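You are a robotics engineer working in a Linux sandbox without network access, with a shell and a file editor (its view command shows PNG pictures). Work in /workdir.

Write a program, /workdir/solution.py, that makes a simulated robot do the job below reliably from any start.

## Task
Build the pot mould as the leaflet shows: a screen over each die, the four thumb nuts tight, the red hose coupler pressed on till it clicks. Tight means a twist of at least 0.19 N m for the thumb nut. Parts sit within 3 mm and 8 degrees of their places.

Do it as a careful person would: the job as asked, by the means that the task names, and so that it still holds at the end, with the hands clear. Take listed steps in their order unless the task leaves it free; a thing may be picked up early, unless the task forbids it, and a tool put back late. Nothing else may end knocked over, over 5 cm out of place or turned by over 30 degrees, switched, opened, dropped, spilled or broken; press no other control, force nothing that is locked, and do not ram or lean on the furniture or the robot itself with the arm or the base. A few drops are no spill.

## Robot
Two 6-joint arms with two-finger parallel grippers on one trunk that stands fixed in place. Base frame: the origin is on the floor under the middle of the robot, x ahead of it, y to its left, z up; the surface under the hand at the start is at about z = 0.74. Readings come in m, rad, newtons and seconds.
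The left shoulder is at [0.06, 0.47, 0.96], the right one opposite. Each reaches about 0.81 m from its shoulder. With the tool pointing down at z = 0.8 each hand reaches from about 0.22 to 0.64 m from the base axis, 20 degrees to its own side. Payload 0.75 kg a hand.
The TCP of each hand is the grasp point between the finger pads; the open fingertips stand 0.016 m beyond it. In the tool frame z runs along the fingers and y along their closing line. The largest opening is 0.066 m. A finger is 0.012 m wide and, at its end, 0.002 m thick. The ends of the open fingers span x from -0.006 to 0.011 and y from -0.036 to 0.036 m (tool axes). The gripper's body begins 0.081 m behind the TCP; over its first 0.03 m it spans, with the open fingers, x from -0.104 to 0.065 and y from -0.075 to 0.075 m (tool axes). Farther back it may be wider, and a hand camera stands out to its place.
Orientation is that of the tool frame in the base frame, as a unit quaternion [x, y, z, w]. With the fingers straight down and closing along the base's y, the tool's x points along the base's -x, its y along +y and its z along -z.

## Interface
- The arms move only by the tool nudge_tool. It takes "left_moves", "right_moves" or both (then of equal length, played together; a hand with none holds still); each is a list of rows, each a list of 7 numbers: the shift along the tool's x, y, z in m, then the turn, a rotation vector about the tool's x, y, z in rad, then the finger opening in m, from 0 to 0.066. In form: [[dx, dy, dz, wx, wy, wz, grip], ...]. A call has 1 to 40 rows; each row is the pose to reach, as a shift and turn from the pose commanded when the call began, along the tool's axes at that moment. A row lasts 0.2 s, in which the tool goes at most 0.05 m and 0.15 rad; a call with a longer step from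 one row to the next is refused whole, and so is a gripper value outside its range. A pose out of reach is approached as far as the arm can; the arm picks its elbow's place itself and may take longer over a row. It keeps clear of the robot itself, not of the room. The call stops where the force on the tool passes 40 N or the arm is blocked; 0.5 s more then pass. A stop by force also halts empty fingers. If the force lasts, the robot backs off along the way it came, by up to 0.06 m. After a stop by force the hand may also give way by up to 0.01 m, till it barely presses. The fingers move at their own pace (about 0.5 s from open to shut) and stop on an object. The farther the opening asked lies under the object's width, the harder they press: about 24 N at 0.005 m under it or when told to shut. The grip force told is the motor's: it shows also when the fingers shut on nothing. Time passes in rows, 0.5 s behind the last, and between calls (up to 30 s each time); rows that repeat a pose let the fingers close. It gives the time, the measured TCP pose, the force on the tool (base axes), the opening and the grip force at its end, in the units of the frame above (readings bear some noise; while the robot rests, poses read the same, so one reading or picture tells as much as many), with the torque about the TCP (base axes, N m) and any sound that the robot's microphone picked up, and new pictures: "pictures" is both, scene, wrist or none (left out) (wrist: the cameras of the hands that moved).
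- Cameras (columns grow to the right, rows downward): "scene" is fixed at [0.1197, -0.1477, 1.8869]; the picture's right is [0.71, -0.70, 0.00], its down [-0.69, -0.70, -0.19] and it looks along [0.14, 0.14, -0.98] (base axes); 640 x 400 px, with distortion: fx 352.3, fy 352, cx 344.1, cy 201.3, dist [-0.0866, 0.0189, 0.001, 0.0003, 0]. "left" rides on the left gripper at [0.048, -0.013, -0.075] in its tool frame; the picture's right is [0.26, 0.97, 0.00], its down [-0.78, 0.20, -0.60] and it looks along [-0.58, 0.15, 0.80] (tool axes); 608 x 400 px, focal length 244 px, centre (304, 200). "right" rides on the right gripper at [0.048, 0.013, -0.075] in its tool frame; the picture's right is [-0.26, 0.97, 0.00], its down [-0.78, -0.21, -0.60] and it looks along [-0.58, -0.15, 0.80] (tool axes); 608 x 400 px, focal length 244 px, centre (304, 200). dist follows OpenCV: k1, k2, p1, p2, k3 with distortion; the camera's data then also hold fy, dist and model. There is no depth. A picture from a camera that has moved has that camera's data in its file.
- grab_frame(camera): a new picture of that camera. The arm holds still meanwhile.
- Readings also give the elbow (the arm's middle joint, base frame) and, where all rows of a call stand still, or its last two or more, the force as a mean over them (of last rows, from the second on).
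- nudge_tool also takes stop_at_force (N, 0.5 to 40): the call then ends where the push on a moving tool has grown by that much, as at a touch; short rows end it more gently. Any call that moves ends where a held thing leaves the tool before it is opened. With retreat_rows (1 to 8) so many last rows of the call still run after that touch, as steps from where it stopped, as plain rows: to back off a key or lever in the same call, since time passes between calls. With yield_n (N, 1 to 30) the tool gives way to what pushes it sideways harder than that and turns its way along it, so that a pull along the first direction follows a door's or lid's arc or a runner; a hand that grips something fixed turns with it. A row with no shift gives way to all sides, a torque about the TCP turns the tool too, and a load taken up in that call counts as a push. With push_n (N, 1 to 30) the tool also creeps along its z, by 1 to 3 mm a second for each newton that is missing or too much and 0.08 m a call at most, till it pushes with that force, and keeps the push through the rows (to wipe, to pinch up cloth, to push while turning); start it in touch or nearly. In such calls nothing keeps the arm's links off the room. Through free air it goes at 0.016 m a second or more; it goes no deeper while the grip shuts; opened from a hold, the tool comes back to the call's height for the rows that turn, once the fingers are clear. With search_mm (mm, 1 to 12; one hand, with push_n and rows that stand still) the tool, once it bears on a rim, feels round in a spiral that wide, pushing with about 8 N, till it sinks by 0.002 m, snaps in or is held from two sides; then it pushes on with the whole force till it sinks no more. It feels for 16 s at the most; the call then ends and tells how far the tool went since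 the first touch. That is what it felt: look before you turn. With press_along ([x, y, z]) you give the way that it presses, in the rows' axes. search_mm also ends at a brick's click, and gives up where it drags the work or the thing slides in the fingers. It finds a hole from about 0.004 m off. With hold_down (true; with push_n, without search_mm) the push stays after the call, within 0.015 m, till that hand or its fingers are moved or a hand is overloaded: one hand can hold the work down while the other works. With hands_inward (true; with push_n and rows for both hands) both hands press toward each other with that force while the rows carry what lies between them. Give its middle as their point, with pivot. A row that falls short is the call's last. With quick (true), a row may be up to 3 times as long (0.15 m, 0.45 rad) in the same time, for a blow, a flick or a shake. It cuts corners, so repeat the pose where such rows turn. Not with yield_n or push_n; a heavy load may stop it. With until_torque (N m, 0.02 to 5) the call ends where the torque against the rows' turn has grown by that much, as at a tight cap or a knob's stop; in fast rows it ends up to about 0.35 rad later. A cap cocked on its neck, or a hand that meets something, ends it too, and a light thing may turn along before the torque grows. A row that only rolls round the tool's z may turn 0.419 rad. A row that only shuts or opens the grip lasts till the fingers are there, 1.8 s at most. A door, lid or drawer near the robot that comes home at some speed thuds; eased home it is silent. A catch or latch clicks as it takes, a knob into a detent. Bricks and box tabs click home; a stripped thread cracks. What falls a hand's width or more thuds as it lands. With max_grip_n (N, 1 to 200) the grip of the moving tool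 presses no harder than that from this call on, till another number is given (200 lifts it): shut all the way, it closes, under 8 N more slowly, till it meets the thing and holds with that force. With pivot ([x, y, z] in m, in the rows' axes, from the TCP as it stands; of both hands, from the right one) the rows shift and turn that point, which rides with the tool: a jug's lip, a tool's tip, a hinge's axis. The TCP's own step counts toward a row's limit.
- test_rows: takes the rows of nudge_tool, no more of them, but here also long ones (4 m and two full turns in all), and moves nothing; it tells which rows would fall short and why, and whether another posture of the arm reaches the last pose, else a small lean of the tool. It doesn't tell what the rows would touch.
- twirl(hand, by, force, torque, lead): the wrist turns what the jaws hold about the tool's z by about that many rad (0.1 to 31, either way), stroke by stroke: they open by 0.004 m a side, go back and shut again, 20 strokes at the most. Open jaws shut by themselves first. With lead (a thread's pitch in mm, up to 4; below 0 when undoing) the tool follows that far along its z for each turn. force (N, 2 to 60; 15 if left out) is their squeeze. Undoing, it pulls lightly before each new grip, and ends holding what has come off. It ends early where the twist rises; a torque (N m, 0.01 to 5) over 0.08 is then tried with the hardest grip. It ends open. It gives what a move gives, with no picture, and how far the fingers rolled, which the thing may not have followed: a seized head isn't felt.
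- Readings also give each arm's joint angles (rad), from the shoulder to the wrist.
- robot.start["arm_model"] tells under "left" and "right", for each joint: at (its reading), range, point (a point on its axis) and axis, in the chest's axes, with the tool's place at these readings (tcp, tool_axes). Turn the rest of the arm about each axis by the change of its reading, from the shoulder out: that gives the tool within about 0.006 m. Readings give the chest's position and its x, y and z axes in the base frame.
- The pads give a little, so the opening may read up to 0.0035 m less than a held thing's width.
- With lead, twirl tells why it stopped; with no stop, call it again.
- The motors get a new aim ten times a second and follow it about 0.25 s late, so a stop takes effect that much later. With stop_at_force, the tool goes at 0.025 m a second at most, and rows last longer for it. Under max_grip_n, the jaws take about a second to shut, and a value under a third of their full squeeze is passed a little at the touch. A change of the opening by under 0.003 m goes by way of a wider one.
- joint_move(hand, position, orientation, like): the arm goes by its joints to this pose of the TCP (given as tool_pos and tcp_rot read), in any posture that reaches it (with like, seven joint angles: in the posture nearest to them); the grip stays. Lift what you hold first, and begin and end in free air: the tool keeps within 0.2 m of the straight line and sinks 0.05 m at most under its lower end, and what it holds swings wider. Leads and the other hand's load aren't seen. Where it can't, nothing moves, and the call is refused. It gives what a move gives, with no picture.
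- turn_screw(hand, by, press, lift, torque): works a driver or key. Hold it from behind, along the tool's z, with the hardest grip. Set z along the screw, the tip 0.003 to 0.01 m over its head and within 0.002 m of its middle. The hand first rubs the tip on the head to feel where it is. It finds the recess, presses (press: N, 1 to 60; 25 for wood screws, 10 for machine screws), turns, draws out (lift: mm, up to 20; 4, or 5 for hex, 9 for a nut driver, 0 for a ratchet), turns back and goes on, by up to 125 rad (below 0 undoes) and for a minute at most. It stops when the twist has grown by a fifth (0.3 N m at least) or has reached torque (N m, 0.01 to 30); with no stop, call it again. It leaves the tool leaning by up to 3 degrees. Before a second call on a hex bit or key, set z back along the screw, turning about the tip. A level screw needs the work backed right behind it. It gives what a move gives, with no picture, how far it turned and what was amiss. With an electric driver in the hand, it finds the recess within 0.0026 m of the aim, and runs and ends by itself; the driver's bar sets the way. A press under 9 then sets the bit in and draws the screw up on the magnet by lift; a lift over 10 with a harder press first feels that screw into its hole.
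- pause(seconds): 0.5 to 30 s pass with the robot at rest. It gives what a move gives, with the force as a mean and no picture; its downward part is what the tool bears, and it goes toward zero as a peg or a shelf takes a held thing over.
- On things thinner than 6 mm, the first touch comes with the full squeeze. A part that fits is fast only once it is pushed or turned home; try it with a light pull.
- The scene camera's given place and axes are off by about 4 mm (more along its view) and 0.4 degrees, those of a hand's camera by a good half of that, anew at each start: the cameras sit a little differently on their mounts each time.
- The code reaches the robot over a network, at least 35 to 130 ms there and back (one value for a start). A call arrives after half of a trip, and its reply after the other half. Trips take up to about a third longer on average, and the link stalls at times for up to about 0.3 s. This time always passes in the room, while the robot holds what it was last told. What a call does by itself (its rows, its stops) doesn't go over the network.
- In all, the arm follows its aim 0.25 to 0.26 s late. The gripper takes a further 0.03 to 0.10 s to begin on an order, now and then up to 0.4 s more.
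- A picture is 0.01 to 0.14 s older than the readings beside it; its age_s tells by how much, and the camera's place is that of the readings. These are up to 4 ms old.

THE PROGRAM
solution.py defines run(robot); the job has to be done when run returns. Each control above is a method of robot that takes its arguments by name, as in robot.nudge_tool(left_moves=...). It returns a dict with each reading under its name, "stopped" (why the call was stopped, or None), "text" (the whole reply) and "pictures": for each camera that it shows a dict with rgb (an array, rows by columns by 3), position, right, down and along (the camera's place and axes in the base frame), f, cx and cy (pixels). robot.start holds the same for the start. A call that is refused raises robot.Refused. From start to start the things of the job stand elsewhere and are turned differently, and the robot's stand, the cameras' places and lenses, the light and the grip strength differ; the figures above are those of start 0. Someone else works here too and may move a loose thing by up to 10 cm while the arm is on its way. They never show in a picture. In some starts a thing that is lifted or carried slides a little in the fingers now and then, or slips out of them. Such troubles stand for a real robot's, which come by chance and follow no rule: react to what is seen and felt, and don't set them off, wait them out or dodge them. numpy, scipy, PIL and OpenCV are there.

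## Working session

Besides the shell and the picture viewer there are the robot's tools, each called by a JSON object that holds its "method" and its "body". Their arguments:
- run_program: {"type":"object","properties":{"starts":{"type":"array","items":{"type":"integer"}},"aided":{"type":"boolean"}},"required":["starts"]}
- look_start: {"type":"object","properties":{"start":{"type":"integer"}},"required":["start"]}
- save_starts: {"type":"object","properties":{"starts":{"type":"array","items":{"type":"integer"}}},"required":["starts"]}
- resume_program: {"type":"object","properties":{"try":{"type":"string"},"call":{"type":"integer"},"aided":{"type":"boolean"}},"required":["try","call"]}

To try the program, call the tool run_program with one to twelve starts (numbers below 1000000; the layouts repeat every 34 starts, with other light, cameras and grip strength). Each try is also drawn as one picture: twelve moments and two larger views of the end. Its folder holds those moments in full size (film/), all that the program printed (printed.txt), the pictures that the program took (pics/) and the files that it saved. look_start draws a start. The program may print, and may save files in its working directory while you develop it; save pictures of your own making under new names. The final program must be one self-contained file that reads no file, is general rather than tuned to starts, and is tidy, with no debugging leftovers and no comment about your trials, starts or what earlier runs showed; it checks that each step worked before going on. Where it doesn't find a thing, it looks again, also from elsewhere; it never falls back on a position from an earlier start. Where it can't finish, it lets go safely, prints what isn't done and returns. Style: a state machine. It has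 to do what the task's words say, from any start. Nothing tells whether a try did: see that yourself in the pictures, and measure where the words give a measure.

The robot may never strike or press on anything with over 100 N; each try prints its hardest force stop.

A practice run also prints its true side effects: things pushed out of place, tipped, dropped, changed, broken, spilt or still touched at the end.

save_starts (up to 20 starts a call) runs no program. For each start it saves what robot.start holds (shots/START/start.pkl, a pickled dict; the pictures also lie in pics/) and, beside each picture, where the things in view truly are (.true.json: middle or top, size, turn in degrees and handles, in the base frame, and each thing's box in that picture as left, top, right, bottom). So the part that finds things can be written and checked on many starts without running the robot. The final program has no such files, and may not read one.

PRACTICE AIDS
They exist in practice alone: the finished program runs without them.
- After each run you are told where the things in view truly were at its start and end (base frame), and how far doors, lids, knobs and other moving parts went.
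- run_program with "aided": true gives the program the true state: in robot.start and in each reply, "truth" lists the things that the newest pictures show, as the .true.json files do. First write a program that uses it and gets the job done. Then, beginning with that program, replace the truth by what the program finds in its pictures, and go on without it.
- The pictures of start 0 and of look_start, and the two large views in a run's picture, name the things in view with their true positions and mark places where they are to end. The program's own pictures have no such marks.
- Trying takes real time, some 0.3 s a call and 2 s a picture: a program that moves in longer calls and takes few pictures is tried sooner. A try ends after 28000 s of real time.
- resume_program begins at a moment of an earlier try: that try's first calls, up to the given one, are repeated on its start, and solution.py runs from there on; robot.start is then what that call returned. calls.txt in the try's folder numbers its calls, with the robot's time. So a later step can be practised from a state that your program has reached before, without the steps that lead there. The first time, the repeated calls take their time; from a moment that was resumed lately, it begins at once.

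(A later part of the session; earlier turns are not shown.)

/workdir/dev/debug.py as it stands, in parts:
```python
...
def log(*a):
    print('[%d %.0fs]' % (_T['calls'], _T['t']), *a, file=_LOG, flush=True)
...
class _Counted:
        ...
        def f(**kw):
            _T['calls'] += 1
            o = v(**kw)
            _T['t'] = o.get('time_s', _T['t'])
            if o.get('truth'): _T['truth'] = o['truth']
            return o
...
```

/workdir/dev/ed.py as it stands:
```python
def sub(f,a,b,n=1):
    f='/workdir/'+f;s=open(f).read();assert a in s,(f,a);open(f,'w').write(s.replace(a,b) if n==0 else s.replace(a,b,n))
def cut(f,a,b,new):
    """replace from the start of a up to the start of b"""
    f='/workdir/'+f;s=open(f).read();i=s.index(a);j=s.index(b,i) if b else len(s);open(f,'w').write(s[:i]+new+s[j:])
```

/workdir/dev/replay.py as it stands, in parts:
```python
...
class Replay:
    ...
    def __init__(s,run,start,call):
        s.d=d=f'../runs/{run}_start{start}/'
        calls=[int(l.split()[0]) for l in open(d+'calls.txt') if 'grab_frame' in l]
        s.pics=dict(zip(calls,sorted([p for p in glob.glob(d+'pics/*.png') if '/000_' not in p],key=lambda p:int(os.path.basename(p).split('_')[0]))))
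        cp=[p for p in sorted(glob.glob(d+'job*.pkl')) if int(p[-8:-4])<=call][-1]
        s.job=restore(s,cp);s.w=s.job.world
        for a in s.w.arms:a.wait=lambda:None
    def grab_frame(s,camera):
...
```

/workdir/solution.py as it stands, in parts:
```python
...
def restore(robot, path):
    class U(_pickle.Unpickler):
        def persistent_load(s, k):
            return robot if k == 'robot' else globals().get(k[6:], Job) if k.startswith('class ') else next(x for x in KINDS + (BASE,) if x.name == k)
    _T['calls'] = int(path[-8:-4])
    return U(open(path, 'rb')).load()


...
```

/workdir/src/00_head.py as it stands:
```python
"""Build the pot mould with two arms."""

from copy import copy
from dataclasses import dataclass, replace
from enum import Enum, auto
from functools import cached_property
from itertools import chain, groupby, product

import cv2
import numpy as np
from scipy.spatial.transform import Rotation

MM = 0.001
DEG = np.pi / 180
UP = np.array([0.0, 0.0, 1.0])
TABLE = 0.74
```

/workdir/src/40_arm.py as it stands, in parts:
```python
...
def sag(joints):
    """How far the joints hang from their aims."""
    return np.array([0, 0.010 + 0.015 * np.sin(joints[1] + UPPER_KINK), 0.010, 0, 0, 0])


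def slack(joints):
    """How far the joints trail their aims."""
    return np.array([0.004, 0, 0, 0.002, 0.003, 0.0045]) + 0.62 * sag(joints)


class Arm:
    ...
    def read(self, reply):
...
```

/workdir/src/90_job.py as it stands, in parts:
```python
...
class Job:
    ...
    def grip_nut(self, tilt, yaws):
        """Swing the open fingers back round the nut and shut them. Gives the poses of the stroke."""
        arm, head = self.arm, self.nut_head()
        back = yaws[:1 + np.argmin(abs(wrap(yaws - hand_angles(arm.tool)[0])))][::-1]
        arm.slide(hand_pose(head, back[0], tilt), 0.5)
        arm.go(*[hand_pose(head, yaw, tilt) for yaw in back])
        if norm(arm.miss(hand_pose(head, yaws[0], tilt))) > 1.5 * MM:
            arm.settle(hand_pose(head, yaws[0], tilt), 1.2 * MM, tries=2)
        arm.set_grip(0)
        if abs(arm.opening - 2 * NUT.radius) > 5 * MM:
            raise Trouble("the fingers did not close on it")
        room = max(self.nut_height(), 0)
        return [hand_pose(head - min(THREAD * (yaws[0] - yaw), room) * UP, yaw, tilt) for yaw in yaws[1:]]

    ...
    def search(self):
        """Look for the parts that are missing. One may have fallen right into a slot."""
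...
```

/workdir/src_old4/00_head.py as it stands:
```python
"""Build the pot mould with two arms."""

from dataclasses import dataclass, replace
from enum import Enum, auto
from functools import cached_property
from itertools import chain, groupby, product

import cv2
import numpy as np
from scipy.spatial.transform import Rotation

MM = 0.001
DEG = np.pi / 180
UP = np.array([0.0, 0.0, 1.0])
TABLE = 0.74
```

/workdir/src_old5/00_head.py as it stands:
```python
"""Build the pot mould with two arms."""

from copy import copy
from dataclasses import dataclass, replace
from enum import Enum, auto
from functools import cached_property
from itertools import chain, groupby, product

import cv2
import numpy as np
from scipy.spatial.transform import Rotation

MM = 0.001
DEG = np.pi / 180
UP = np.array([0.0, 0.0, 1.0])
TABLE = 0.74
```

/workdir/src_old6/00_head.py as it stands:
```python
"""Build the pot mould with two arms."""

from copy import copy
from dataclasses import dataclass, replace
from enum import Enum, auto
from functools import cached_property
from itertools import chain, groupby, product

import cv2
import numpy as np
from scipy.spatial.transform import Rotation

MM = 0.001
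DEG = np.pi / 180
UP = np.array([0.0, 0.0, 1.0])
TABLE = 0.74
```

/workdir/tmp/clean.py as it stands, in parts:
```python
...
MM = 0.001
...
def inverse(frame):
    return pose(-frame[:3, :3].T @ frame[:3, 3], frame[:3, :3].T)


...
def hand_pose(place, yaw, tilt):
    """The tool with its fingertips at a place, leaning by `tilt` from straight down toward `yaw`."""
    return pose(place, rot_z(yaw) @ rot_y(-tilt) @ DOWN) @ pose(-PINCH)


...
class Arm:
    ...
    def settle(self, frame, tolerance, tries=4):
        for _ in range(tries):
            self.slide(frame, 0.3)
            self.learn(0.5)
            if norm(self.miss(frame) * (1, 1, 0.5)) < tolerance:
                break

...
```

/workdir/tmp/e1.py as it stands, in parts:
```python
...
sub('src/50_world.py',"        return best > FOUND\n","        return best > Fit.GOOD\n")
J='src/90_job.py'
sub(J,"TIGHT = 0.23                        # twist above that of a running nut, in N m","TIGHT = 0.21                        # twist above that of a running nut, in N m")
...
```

View /workdir/tmp/a.png

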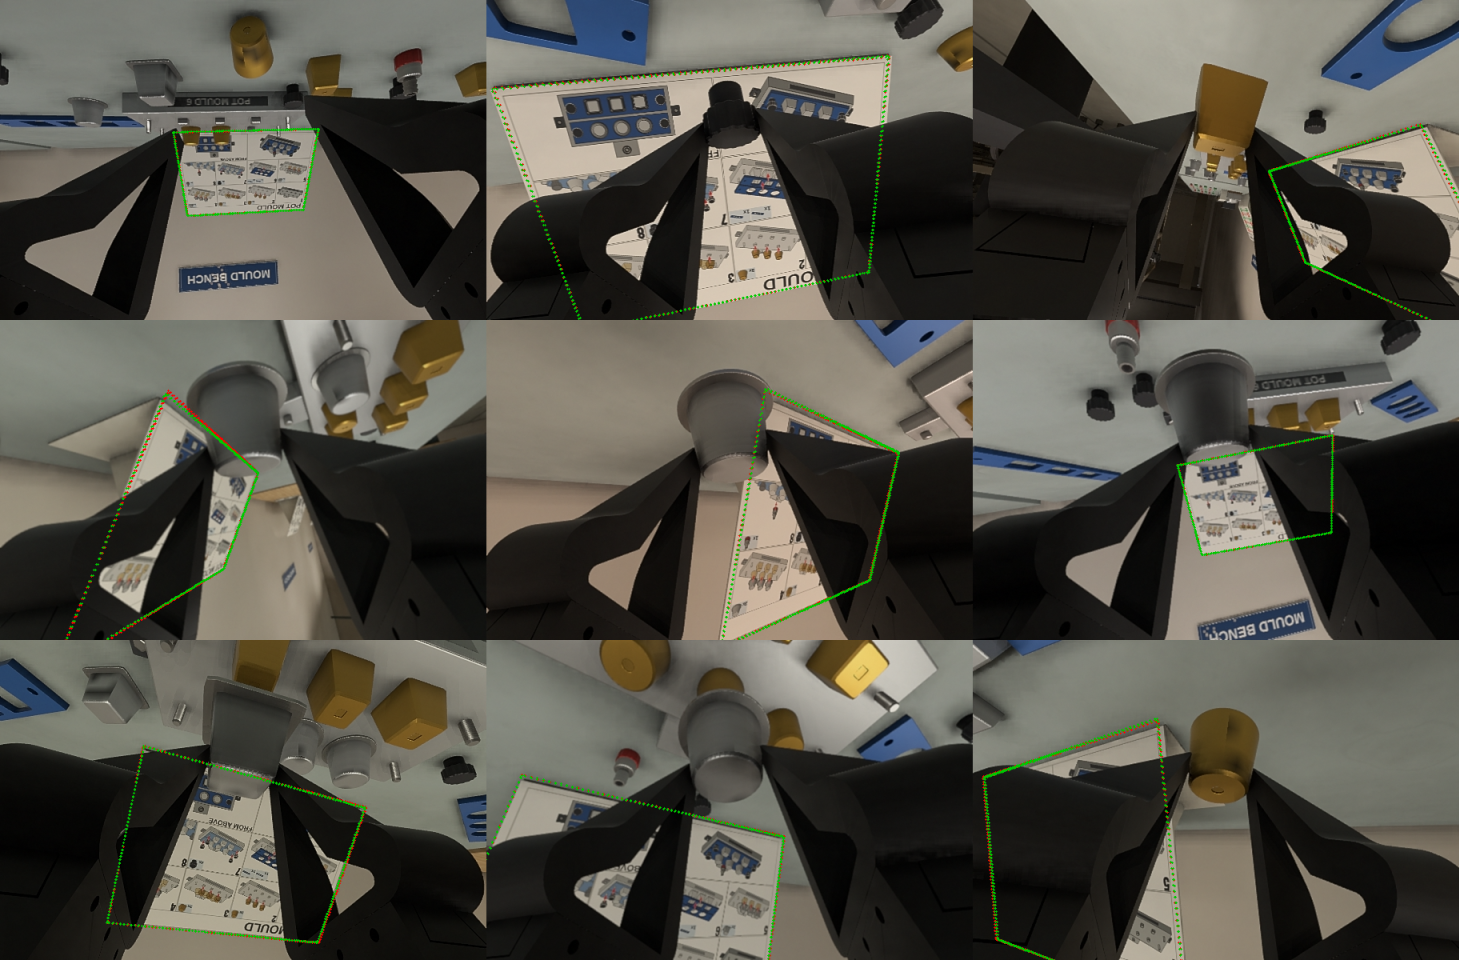

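```bash
cd /workdir && for s in 232 229 233; do echo "=== $s"; grep -B16 -A4 "TROUBLE it does not go\|TROUBLE the fingers" runs/029_start$s/log.txt | cut -c1-260 | head -50; done
```

```text
=== 232
[269 353s]   look v0269_r merit 0.74 shake 0.5mm 0.08deg
[270 354s]   settle [-0.83  0.08 -2.31]
[271 355s]   settle [-1.01  0.34 -0.59]
[273 356s]   held round screen 0.69 ['0.68', '0.67', '0.56'] [ -0.02   0.07  -0.02   3.95 -11.09   0.  ]
[273 356s]   look v0273_r merit 0.70 shake 0.3mm 0.14deg
[274 357s]   settle [-1.71 -1.2  -3.58]
[275 358s]   settle [3.46 1.56 5.87]
[276 359s]   settle [0.67 0.2  0.35]
[277 360s]   settle [-1.93 -1.73 -5.65]
[278 360s]   settle [ 0.61 -1.33  1.05]
[278 360s]   over [ 0.66 -1.4  38.55] F [-3. -4.  0.] M [ 0.04 -0.04 -0.01] open 35.8 sq 33 [('round die', [0.527, 0.02, 0.789], 44.0, 0, [0.772, 0.806]), ('round screen', [0.528, 0.019, 0.829], -121.0, 0, [0.81, 0.847])]
[278 360s] INSERT
[279 362s]   wiggle 0.0 [-1.29 -1.81 26.72] F [-2.  0.  1.] M [-0.04  0.04  0.  ] open 33.7 sq 33
[280 364s]   wiggle 0.0 [-0.4  -0.32  4.32] F [-8. -8. 14.] M [-0.19  0.25  0.07] open 33.7 sq 32
[281 368s]   wiggle 0.0015 [-0.54 -0.66  4.73] F [-1. -1.  6.] M [-0.21  0.04 -0.12] open 33.7 sq 33
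[282 372s]   wiggle 0.0025 [-0.25 -0.41  4.52] F [ 1. -0.  5.] M [-0.02  0.14 -0.06] open 33.7 sq 33
[282 372s] TROUBLE it does not go down to its seat
[282 372s] RECOVER
[284 375s] CARRY
[286 376s]   held round screen 0.46 ['0.72', '0.61', '0.69'] [ 1.69 -0.27 -4.37  6.7  -3.21 -0.01]
[286 376s]   look v0286_r merit 0.74 shake 0.3mm 0.05deg
--
[746 970s]   look v0746_r merit 0.71 shake 0.4mm 0.08deg
[746 970s]   nut [ 0.25 -0.11  2.9 ] 0.81 
[749 976s]   settle [ 0.22  0.09 -0.02]
[751 981s]   stroke 19 26.0 [1.03 0.41 0.75] F [-3. -4.  1.] M [0.17 0.01 0.04] open 26.7 sq 33
[754 983s]   look v0754_r merit 0.68 shake 0.7mm 0.09deg
[754 983s]   nut [ 0.26 -0.09  2.5 ] 0.80 
[757 990s]   settle [0.38 0.73 0.02]
[759 995s]   stroke 19 26.0 [ 1.78 -0.56 -0.48] F [-1. -3. -0.] M [ 0.12 -0.19  0.05] open 26.4 sq 33
[762 997s]   look v0762_r merit 0.70 shake 0.3mm 0.09deg
[762 997s]   nut [ 0.24 -0.07  2.05] 0.84 
[765 1003s]   settle [-1.    0.44  0.11]
[767 1008s]   stroke 19 26.0 [1.3  0.26 0.8 ] F [-1. -2. -0.] M [0.01 0.08 0.03] open 26.6 sq 33
[770 1010s]   look v0770_r merit 0.72 shake 0.2mm 0.09deg
[770 1010s]   nut [ 0.22 -0.05  1.59] 0.81 
[773 1016s]   settle [-1.39 -1.3  -5.14]
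[774 1017s]   settle [ 3.5  1.9 12.6]
[775 1018s] TROUBLE the fingers did not close on it
[775 1018s] RECOVER
[778 1021s] CHOOSE
[778 1021s] VERIFY
[778 1021s]   sits thumb nut (0.2 -0.1 1.6 y0.0 l0.2) 0.81/1.00 
=== 229
[191 285s]   look v0191_l merit 0.74 shake 0.2mm 0.09deg
[192 286s]   settle [-0.47 -1.64  1.03]
[193 287s]   settle [-1.05  1.77  0.34]
[194 288s]   settle [ 1.33 -0.55  0.75]
[195 289s]   settle [ 1.26 -0.78 -0.14]
[197 290s]   held square die 0.95 ['0.95', '0.91', '0.77'] [-0.02  0.08 -0.02  1.84 -0.15 -0.38]
[197 290s]   look v0197_l merit 0.73 shake 0.3mm 0.09deg
[198 291s]   settle [-0.56 -0.23 -1.98]
[199 292s]   settle [-1.12  0.5  -1.84]
[200 292s]   settle [ 0.01  0.02 -0.4 ]
[200 292s]   over [ 0.    0.05 12.1 ] F [-0. -0. -2.] M [0.   0.01 0.  ] open 26.5 sq 21 [('square die', [0.413, -0.02, 0.797], -90.0, 1, [0.779, 0.814])]
[200 292s] INSERT
[201 293s]   wiggle 0.0 [-0.87  0.83  4.3 ] F [ 1. -2.  4.] M [-0.06  0.05  0.04] open 26.5 sq 21
[202 294s]   wiggle 0.0 [-0.07 -0.17  4.28] F [-3.  4.  5.] M [-0.01  0.11  0.04] open 26.5 sq 21
[203 298s]   wiggle 0.0015 [0.09 0.02 4.34] F [ 1. -2.  4.] M [ 0.    0.14 -0.07] open 26.5 sq 21
[204 303s]   wiggle 0.0025 [ 0.14 -0.43  4.28] F [-3.  4.  6.] M [ 0.03  0.15 -0.15] open 26.5 sq 21
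[204 303s] TROUBLE it does not go down to its seat
[204 303s] RECOVER
[206 305s] CARRY
[208 306s]   held square die 0.29 ['0.97', '0.92', '0.78'] [-0.04  0.12 -3.8  -0.07  1.21  0.09]
[208 306s]   look v0208_l merit 0.74 shake 0.1mm 0.10deg
=== 233
[237 315s]   carry cost 0.0 yaw -0 tilt 0 [-0.62  0.69  1.38  0.01  1.07 -0.65] F [-0. -0. -2.] M [ 0.   -0.01  0.02] open 27.3 sq 21
[238 319s] ALIGN
[240 320s]   held square die 0.94 ['0.94', '0.71', '0.71'] [ 0.02 -0.1  -0.44  2.2   3.98 -0.13]
[240 320s]   look v0240_l merit 0.76 shake 0.2mm 0.05deg
[241 321s]   settle [ 2.53 -1.52  0.03]
[242 322s]   settle [ 1.11 -0.42 -0.65]
[243 323s]   settle [-0.08  0.22 -0.59]
[245 324s]   held square die 0.95 ['0.95', '0.69', '0.66'] [-0.    0.05  0.08  1.92  1.34  2.06]
[245 324s]   look v0245_l merit 0.72 shake 0.2mm 0.10deg
[246 325s]   settle [ 0.41 -0.18  0.1 ]
[246 325s]   over [ 0.46 -0.25 12.6 ] F [-1.  0. -1.] M [ 0.    0.06 -0.02] open 27.3 sq 21 [('square die', [0.464, 0.18, 0.802], 0.0, 0, [0.785, 0.819])]
[246 325s] INSERT
[247 326s]   wiggle 0.0 [-1.08  0.87  7.82] F [0. 1. 3.] M [-0.08 -0.07 -0.01] open 27.3 sq 21
[248 330s]   wiggle 0.0015 [-1.7   1.64  8.34] F [-1.  1.  0.] M [-0.02 -0.06 -0.03] open 27.3 sq 21
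[249 334s]   wiggle 0.0025 [-1.22  1.15  8.  ] F [-1.  1.  0.] M [ 0.03 -0.05 -0.04] open 27.3 sq 20
[250 338s]   wiggle 0.004 [-1.92  1.41  8.4 ] F [-1.  1.  2.] M [-0.05 -0.07 -0.03] open 27.3 sq 22
[250 338s] TROUBLE it does not go in
[250 338s] RECOVER
[252 341s] CARRY
[254 342s]   held square die 0.94 ['0.94', '0.68', '0.70'] [ 0.01 -0.14 -0.3  -1.67  3.62 -2.18]
[254 342s]   look v0254_l merit 0.75 shake 0.2mm 0.05deg
```

```bash
cd /workdir && cat dev/t_stroke.py | head -30; OMP_NUM_THREADS=1 python3 dev/t_stroke.py 029 | head -30
```

```text
import re,glob,sys,numpy as np
for f in sorted(glob.glob(f'/workdir/runs/{sys.argv[1]}_start*/log.txt')):
    st=None;out={};key=None;last=None
    for l in open(f):
        m=re.match(r'\[(\d+) \d+s\] ([A-Z_]+)$',l)
        if m:st=m[2];key=None
        if st in('SCREW','TIGHTEN'):
            if ' look ' in l:arm=l.split('_')[1][0]
            m=re.search(r"\]   nut .*thumb nut', (\[[^\]]*),[^,\]]*\]",l)
            if m:key=(st[0],arm,m[1]);last=0
            m=re.search(r'settle \[(.*)\]',l)
            if m and key:last=np.linalg.norm([float(x) for x in m[1].split()])
            m=re.search(r'stroke (\d+) ([\d.]+)',l)
            if (m or 'twist' in l) and key:out.setdefault(key+((m[1],m[2]) if m else ()),[]).append(round(float(last),1));key=None
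    print(f.split('/')[-2],{k:v for k,v in out.items() if max(v)>2.5})
029_start222 {}
029_start223 {}
029_start224 {}
029_start225 {('T', 'r', '[0.527, -0.136'): [0.0, 2.6, 1.7], ('T', 'l', '[0.463, 0.096'): [0.0, 1.2, 1.2, 5.5]}
029_start226 {('S', 'r', '[0.463, -0.036', '27', '18.0'): [0.0, 2.7, 0.0, 0.0, 0.4, 0.0, 0.0, 0.0, 0.0, 0.0], ('T', 'r', '[0.463, -0.036'): [0.0, 0.0, 0.0, 2.9]}
029_start227 {('S', 'l', '[0.577, 0.046', '15', '42.0'): [1.7, 8.2, 1.6, 1.3, 0.0, 0.0, 0.0, 0.0, 0.0, 0.0, 0.0, 0.0, 0.0, 0.0, 0.0, 0.0, 1.0, 0.0, 0.0]}
029_start228 {}
029_start229 {}
029_start230 {('S', 'r', '[0.527, -0.004', '15', '34.0'): [3.0, 0.0, 0.4, 1.5, 0.0, 0.0, 0.0, 0.0, 0.0, 0.0, 0.0, 0.0, 0.0, 0.9, 0.0, 0.0, 0.0], ('T', 'r', '[0.527, -0.004'): [0.6, 1.2, 1.1, 1.8, 0.0, 0.0, 3.3], ('T', 'r', '[0.463, -0.004'): [4.2, 3.4, 1.8, 0.0, 3.3]}
029_start231 {}
029_start232 {}
029_start233 {('S', 'l', '[0.527, 0.064', '21', '26.0'): [1.5, 1.0, 0.0, 0.0, 1.5, 0.0, 0.0, 1.5, 1.0, 0.0, 0.5, 3.3, 0.0, 1.2], ('S', 'l', '[0.527, 0.296', '33', '18.0'): [0.0, 0.6, 0.0, 0.0, 0.0, 0.0, 0.0, 0.6, 3.5]}
```

```bash
cd /workdir && cat > dev/t_slack.py <<'E'
import sys
exec(open('/workdir/dev/replay.py').read())
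np.set_printoptions(precision=1)
for d in sorted(sum([glob.glob(f'../runs/{r}_start*/') for r in sys.argv[1:]],[])):
    L=open(d+'log.txt').read().split('\n')
    S={int(l[1:].split()[0]):np.array(l.split('settle [')[1][:-1].split(),float) for l in L if 'settle [' in l}
    prev={};aim={};D={'left':[],'right':[]}
    for l in open(d+'trace.txt'):
        t=l.split();q=np.array(t[2:8],float)
        if t[0]=='A':aim[t[1]]=q;continue
        if int(t[-1]) in S and t[1] in prev:D[t[1]].append((q-prev[t[1]],(q-aim[t[1]]-sag(q))/slack(q),np.r_[S[int(t[-1])],0,0,0]))
        prev[t[1]]=q
    for s in D:
        A=np.array(D[s]);o=[]
        for j in range(6):
            up,dn=A[A[:,0,j]>.003,1,j],A[A[:,0,j]<-.003,1,j]
            o.append('%.1f±%.1f(%+.1f)'%((np.median(dn)-np.median(up))/2,(up.std()+dn.std())/2,(np.median(dn)+np.median(up))/2))
        print(d[8:-1],s[0],len(A),*o,'rms',np.sqrt((A[:,2,:3]**2).mean(0)))
E
OMP_NUM_THREADS=1 python3 dev/t_slack.py 029 028 | head -50
```

```text
028_start203 l 131 1.4±0.5(-0.3) 1.1±0.4(+0.1) 1.3±1.8(+0.3) 1.4±2.9(+0.5) 0.3±2.5(+0.7) 0.8±1.1(+0.4) rms [1.1 1.2 1.8]
028_start203 r 168 1.1±0.4(-0.2) 1.1±0.3(+0.1) 0.6±1.5(-0.7) 1.4±2.7(-0.2) -0.2±2.0(+1.5) 0.8±1.1(-0.8) rms [1.  1.  1.6]
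028_start204 l 162 1.7±0.4(+0.4) 1.0±0.2(+0.2) 1.2±1.2(-0.2) 0.5±1.9(+0.6) 0.5±1.7(-0.4) 0.9±0.8(+0.2) rms [1.  1.  1.3]
028_start204 r 115 nan±nan(+nan) 1.0±0.6(-0.1) 0.9±1.2(-0.4) 1.7±2.1(-0.8) 0.7±1.9(+0.4) 0.8±1.0(-0.3) rms [1.  0.9 1.2]
028_start212 l 161 1.2±0.4(-0.0) 1.1±0.2(+0.1) 1.1±1.5(-0.2) 2.3±2.8(-0.1) 0.4±2.0(+0.5) 1.0±1.2(+0.1) rms [1.1 1.  1.3]
028_start212 r 216 1.3±0.3(+0.3) 1.1±0.4(+0.0) 1.1±1.3(+1.0) 1.6±3.7(+6.3) 0.3±1.8(-0.2) 1.2±1.6(-2.3) rms [1.4 1.2 1.5]
028_start213 l 124 1.3±0.4(+0.2) 1.0±0.4(+0.2) 0.9±1.6(-0.5) 2.0±2.7(-0.4) 0.4±1.9(+0.6) 0.7±0.9(+0.4) rms [1.  1.1 1.5]
028_start213 r 152 1.0±0.2(+0.1) 1.1±0.5(+0.2) 0.9±1.9(-0.2) 0.6±2.1(-1.7) 0.2±2.4(+1.1) 0.8±1.0(+0.2) rms [1.  0.9 1.5]
028_start214 l 199 1.2±0.4(+0.2) 1.1±0.5(+0.2) 1.1±1.9(+0.5) 1.2±2.7(-1.0) 1.0±2.4(-0.5) 0.8±1.2(+0.2) rms [1.  1.  1.6]
028_start214 r 175 1.0±0.3(-0.0) 0.8±0.6(-0.5) 2.1±2.7(+1.5) 0.5±2.5(-1.8) 1.8±3.2(-1.0) 1.0±1.4(-0.6) rms [1.3 1.1 2.4]
028_start215 l 121 0.8±0.5(+0.5) 1.1±0.2(+0.2) 0.8±2.3(-0.6) 2.5±3.3(-0.2) 0.3±2.3(+0.9) 1.4±1.3(+0.5) rms [1.  0.9 1.6]
028_start215 r 179 1.5±0.2(+0.1) 1.1±0.3(+0.1) 1.2±1.5(-0.1) 1.2±2.5(-0.8) 0.3±1.8(+1.0) 0.6±0.9(+0.1) rms [1.  0.9 1.4]
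028_start216 l 210 1.6±0.3(+0.5) 1.4±1.1(+0.9) -1.5±4.0(-5.1) 2.3±3.5(-1.3) -0.6±3.8(+3.3) 1.4±1.5(+1.1) rms [2.1 1.8 2.4]
028_start216 r 206 1.3±0.4(+0.4) 1.0±0.4(+0.0) 0.9±1.9(+0.1) 1.1±2.5(-1.1) 0.3±2.4(+0.3) 0.7±1.2(+0.2) rms [1.2 1.  1.5]
028_start217 l 215 1.1±0.5(-0.1) 1.0±0.4(+0.0) 1.1±1.4(-0.1) 1.5±2.3(-0.2) 0.2±2.1(+0.6) 0.7±1.0(+0.4) rms [1.1 1.  1.1]
028_start217 r 210 1.5±0.6(+0.9) 0.8±0.6(-0.8) 1.0±3.0(+5.3) 0.1±2.2(-1.7) 0.8±3.4(-3.8) 0.4±2.0(-1.4) rms [2.8 2.1 4.3]
028_start218 l 111 1.3±0.4(-0.1) 1.1±0.4(+0.2) 0.9±1.5(-0.5) 2.6±2.6(+0.7) -0.1±1.8(+1.8) 1.1±0.9(+0.4) rms [0.9 0.9 1.3]
028_start218 r 145 1.7±0.4(+0.3) 1.0±0.3(+0.2) 0.7±1.3(-1.1) 0.5±2.1(-2.5) 0.5±1.6(+0.8) 0.9±0.9(+0.1) rms [1.1 0.9 1.1]
028_start219 l 136 1.1±0.4(+0.0) 1.0±0.2(+0.2) 1.0±1.4(-0.2) 1.7±3.2(-1.1) 0.0±1.6(+1.0) 0.9±1.0(+0.5) rms [1.1 1.1 1.7]
028_start219 r 149 1.2±0.4(+0.2) 1.1±0.4(+0.1) 0.9±0.7(-0.9) 0.8±2.8(-1.5) 0.3±1.7(+2.1) 1.0±1.2(+0.3) rms [1.  1.  1.3]
028_start220 l 196 1.4±0.6(-0.6) 1.0±0.2(-0.1) 1.0±1.3(+0.5) 1.7±2.8(-1.2) 0.2±1.9(+0.4) 1.0±1.0(+0.4) rms [1.3 1.2 1.7]
028_start220 r 146 1.4±0.2(+0.2) 1.0±0.3(+0.1) 1.1±1.3(-0.1) 1.2±3.3(-1.2) 0.3±1.9(+0.6) 0.8±1.2(-0.2) rms [1.  1.  1.4]
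028_start221 l 214 1.1±0.5(-0.1) 1.1±0.5(+0.0) 1.2±1.2(-0.2) 1.4±3.0(+0.6) 0.6±1.6(+0.7) 0.9±1.3(-0.0) rms [1.  0.9 1.4]
028_start221 r 156 nan±nan(+nan) 1.1±0.5(+0.4) 1.2±1.9(+0.2) 0.8±2.8(-2.8) 0.7±2.6(-0.4) 0.5±1.2(+0.0) rms [1.3 1.  2.3]
029_start222 l 188 1.3±0.2(+0.2) 1.2±0.4(+0.2) 0.9±1.5(-0.4) 2.0±3.1(-0.1) 0.4±2.4(+1.0) 1.1±1.1(+0.2) rms [0.9 1.  1.4]
029_start222 r 127 1.4±0.4(+0.1) 1.2±0.3(+0.2) 1.1±1.6(-0.3) 3.0±3.2(-0.0) 0.8±2.0(+0.6) 0.7±1.1(-0.2) rms [1.  0.8 1.4]
029_start223 l 215 1.3±0.5(+0.1) 1.1±0.3(+0.2) 1.2±1.3(-0.2) 1.2±2.3(+0.6) 0.3±1.8(+1.1) 0.9±0.9(+0.2) rms [1.  0.9 1.4]
029_start223 r 56 1.3±0.4(-0.2) 1.1±0.4(+0.1) 0.9±0.8(-0.5) 1.1±2.4(-0.7) 0.8±1.6(+0.5) 0.8±0.9(+0.3) rms [1.  1.  1.5]
029_start224 l 139 1.1±0.4(+0.0) 1.0±0.5(+0.0) 0.8±1.2(+0.1) 2.1±3.1(+0.0) 0.4±2.0(+0.7) 1.2±1.2(+0.3) rms [0.9 0.9 1.6]
029_start224 r 140 1.0±0.3(+0.0) 1.0±0.3(+0.0) 1.2±1.0(-0.1) 1.4±2.7(+0.0) 0.5±1.7(+0.6) 0.6±1.0(-0.4) rms [0.9 0.9 1.2]
029_start225 l 143 1.3±0.3(-0.2) 1.0±0.4(+0.1) 1.0±1.2(-0.3) 1.5±2.9(+0.1) 0.2±1.9(+0.5) 0.5±0.9(+0.2) rms [1.  1.  1.1]
029_start225 r 132 1.2±0.4(-0.1) 1.1±0.4(+0.2) 0.8±1.4(-0.1) 0.8±2.3(-1.0) 0.1±1.9(+0.9) 0.9±0.9(-0.3) rms [0.9 1.  1.3]
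029_start226 l 225 1.1±0.5(-0.0) 1.0±0.3(-0.0) 0.9±1.1(-0.2) 1.1±2.4(+0.2) 0.1±1.7(+0.7) 1.2±1.0(+0.5) rms [1.1 1.  1.4]
029_start226 r 142 1.0±0.4(+0.1) 1.0±0.4(+0.0) 1.6±2.3(+0.3) 0.8±3.0(-1.2) 0.5±2.3(+0.7) 1.0±1.3(-0.2) rms [1.2 1.2 2.1]
029_start227 l 130 1.4±0.2(-0.0) 1.0±0.5(+0.1) 1.1±1.7(+0.0) 0.4±2.3(-1.4) 0.4±2.1(+1.1) 0.9±1.2(+0.1) rms [1.  1.1 1.7]
029_start227 r 234 0.9±0.5(+0.1) 1.1±0.4(+0.1) 0.9±1.4(-0.1) 1.2±2.7(-0.9) 0.3±1.8(+0.8) 0.6±1.0(-0.0) rms [0.9 0.9 1.5]
029_start228 l 52 nan±nan(+nan) 1.1±0.1(+0.1) 1.5±0.8(+0.1) 1.7±2.3(+0.5) 0.6±1.4(+0.4) 0.9±1.0(+0.1) rms [0.9 0.9 1.2]
029_start228 r 257 0.9±0.6(+0.1) 1.0±0.3(+0.1) 1.2±1.0(-0.4) 1.3±2.1(-0.2) 0.5±1.6(+0.6) 0.7±1.0(-0.1) rms [1.2 0.8 1.3]
029_start229 l 129 1.1±0.5(-0.2) 1.2±0.3(+0.3) 0.7±1.3(-0.3) 1.5±2.4(+0.6) 0.1±1.9(+1.2) 1.2±0.9(+0.0) rms [0.9 0.9 1.6]
029_start229 r 163 1.2±0.3(+0.1) 1.1±0.3(+0.1) 1.0±1.0(-0.5) 0.8±2.3(-1.1) 0.3±1.6(+0.8) 0.9±1.0(-0.1) rms [1.1 0.9 1.1]
029_start230 l 71 nan±nan(+nan) 0.9±0.3(+0.0) 1.1±1.3(-0.3) 0.5±2.2(+1.7) -0.1±1.9(+1.4) 0.8±1.0(+0.1) rms [1.1 0.9 1.6]
029_start230 r 267 1.0±0.4(-0.1) 1.0±0.3(+0.0) 1.5±1.4(-0.0) 1.3±2.9(-0.7) 0.7±1.8(+0.4) 1.0±1.1(-0.3) rms [1.1 0.9 1.4]
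029_start231 l 247 1.5±0.5(+0.2) 1.2±0.3(+0.2) 1.0±1.0(-0.4) 1.1±2.4(-0.6) -0.2±1.6(+1.1) 0.9±0.9(+0.3) rms [0.9 0.9 1.1]
029_start231 r 48 1.0±0.2(-0.2) 1.1±0.1(+0.0) 1.1±0.6(-0.1) 1.1±3.0(+0.6) 0.3±1.4(+0.8) 1.3±1.1(-0.5) rms [0.9 0.8 1. ]
029_start232 l 164 1.2±0.3(-0.1) 1.0±0.3(+0.1) 1.0±1.0(+0.0) 1.3±2.3(+0.2) 0.3±1.7(+0.5) 0.7±0.9(+0.1) rms [0.8 0.8 1.4]
029_start232 r 126 0.9±0.4(+0.1) 0.9±0.6(+0.1) 0.7±1.7(+0.0) 0.6±2.7(-0.9) 0.7±2.0(+0.4) 0.7±1.0(-0.3) rms [1.  0.9 2.3]
029_start233 l 292 0.9±0.4(-0.1) 1.0±0.4(+0.1) 1.2±1.3(-0.3) 1.0±2.7(-0.2) 0.5±1.8(+0.6) 1.3±1.1(+0.1) rms [1.1 0.9 1.2]
029_start233 r 36 0.9±0.1(-0.1) 1.0±0.3(-0.0) 1.2±1.1(+0.2) 0.4±1.5(-0.2) 1.0±1.7(+0.1) 0.7±0.9(-0.5) rms [1.2 0.9 1.4]
numpy/_core/fromnumeric.py:3860: RuntimeWarning: Mean of empty slice.
  return _methods._mean(a, axis=axis, dtype=dtype,
numpy/_core/_methods.py:144: RuntimeWarning: invalid value encountered in scalar divide
  ret = ret.dtype.type(ret / rcount)
numpy/_core/_methods.py:222: RuntimeWarning: Degrees of freedom <= 0 for slice
  ret = _var(a, axis=axis, dtype=dtype, out=out, ddof=ddof,
numpy/_core/_methods.py:180: RuntimeWarning: invalid value encountered in divide
  arrmean = um.true_divide(arrmean, div, out=arrmean,
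numpy/_core/_methods.py:214: RuntimeWarning: invalid value encountered in scalar divide
  ret = ret.dtype.type(ret / rcount)
```

```bash
cd /workdir && for s in 222 224 225 226 227 228 229 230 231 232 233; do echo -n "$s: "; python3 - <<E
import re
out=[];cur=None
for l in open('runs/029_start$s/log.txt'):
    if re.search(r'\] TIGHTEN',l): cur=[];out.append(cur)
    m=re.search(r'twist (\S+).* sq (\d+)',l)
    if m: cur.append(m[1]);sq=m[2]
print('sq',sq,' | '.join('%d:'%len(c)+' '.join(x.replace('0.','.') for x in c[-3:]) for c in out))
E
done
```

```text
222: sq 33 10:.15 .26 .36 | 5:.19 .29 .41 | 11:.04 .24 .46 | 9:.20 .22 .26 | 2:.26 .37 | 2:.51 .28 | 2:.53 .38 | 2:.31 .38
224: sq 23 15:.15 .26 .29 | 4:.19 .21 .31 | 25:.20 .07 .29 | 9:.18 .23 .25 | 3:.14 .24 .37 | 2:.27 .21 | 3:.25 .19 .26 | 3:.19 .34 .25
225: sq 32 12:.11 .22 .34 | 8:.20 .32 .39 | 14:.07 .31 .49 | 6:.16 .25 .34 | 2:.27 .46 | 2:.29 .54 | 2:.42 .42 | 2:.30 .37
226: sq 21 18:.20 .27 .28 | 18:.20 .24 .22 | 7:.19 .22 .29 | 10:.18 .23 .21 | 4:.14 .25 .23 | 3:.16 .25 .38 | 2:.24 .26 | 2:.27 .25
227: sq 30 12:.07 .23 .21 | 12:.17 .34 .23 | 7:.19 .32 .36 | 6:.14 .21 .28 | 2:.33 .32 | 2:.22 .30 | 2:.32 .51 | 2:.41 .31
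228: sq 32 17:.18 .23 .36 | 14:.20 .35 .33 | 2:.26 .33 | 3:.16 .22 .22 | 2:.25 .30 | 2:.34 .46 | 2:.34 .35 | 2:.38 .37
229: sq 21 8:.19 .26 .31 | 3:.14 .28 .21 | 9:.23 .18 .24 | 9:.17 .18 .28 | 3:.29 .19 .22 | 2:.23 .24 | 3:.19 .31 .26 | 2:.21 .23
230: sq 33 21:.18 .23 .40 | 18:.19 .30 .52 | 3:.19 .23 .32 | 5:.20 .22 .26 | 2:.46 .53 | 2:.34 .38 | 2:.44 .39 | 2:.34 .32
231: sq 33 7:.06 .21 .35 | 14:.09 .30 .51 | 2:.32 .49 | 8:.19 .41 .30 | 3:.28 .18 .33 | 2:.39 .43 | 2:.27 .45 | 2:.23 .41
232: sq 33 27:.19 .35 .54 | 16:.15 .33 .62 | 2:.25 .32 | 6:.18 .25 .31 | 2:.36 .43 | 2:.36 .56 | 2:.38 .49 | 2:.50 .39
233: sq 21 6:.15 .22 .34 | 11:.15 .21 .33 | 2:.40 .28 | 4:.17 .23 .27 | 2:.36 .29 | 3:.18 .32 .35 | 2:.26 .25 | 2:.39 .33
```

```bash
cd /workdir && cat > tmp/e.py <<'E'
from ed import *
sub('src/90_job.py','arm.settle(hand_pose(head, yaws[0], tilt), 1.2 * MM, tries=2)','arm.settle(hand_pose(head, yaws[0], tilt), 1.2 * MM)')
sub('dev/replay.py',"        s.job=restore(s,cp);s.w=s.job.world\n","        s.job=restore(s,cp);s.w=w=s.job.world\n        if w.leaflet is not None and w.leaflet[2,3]>.5: w.leaflet=inverse(w.plate.frame)@w.leaflet\n")
E
PYTHONPATH=dev python3 tmp/e.py; python3 dev/clean.py; wc -l solution.py
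```

```text
2383 lines
2383 solution.py
```

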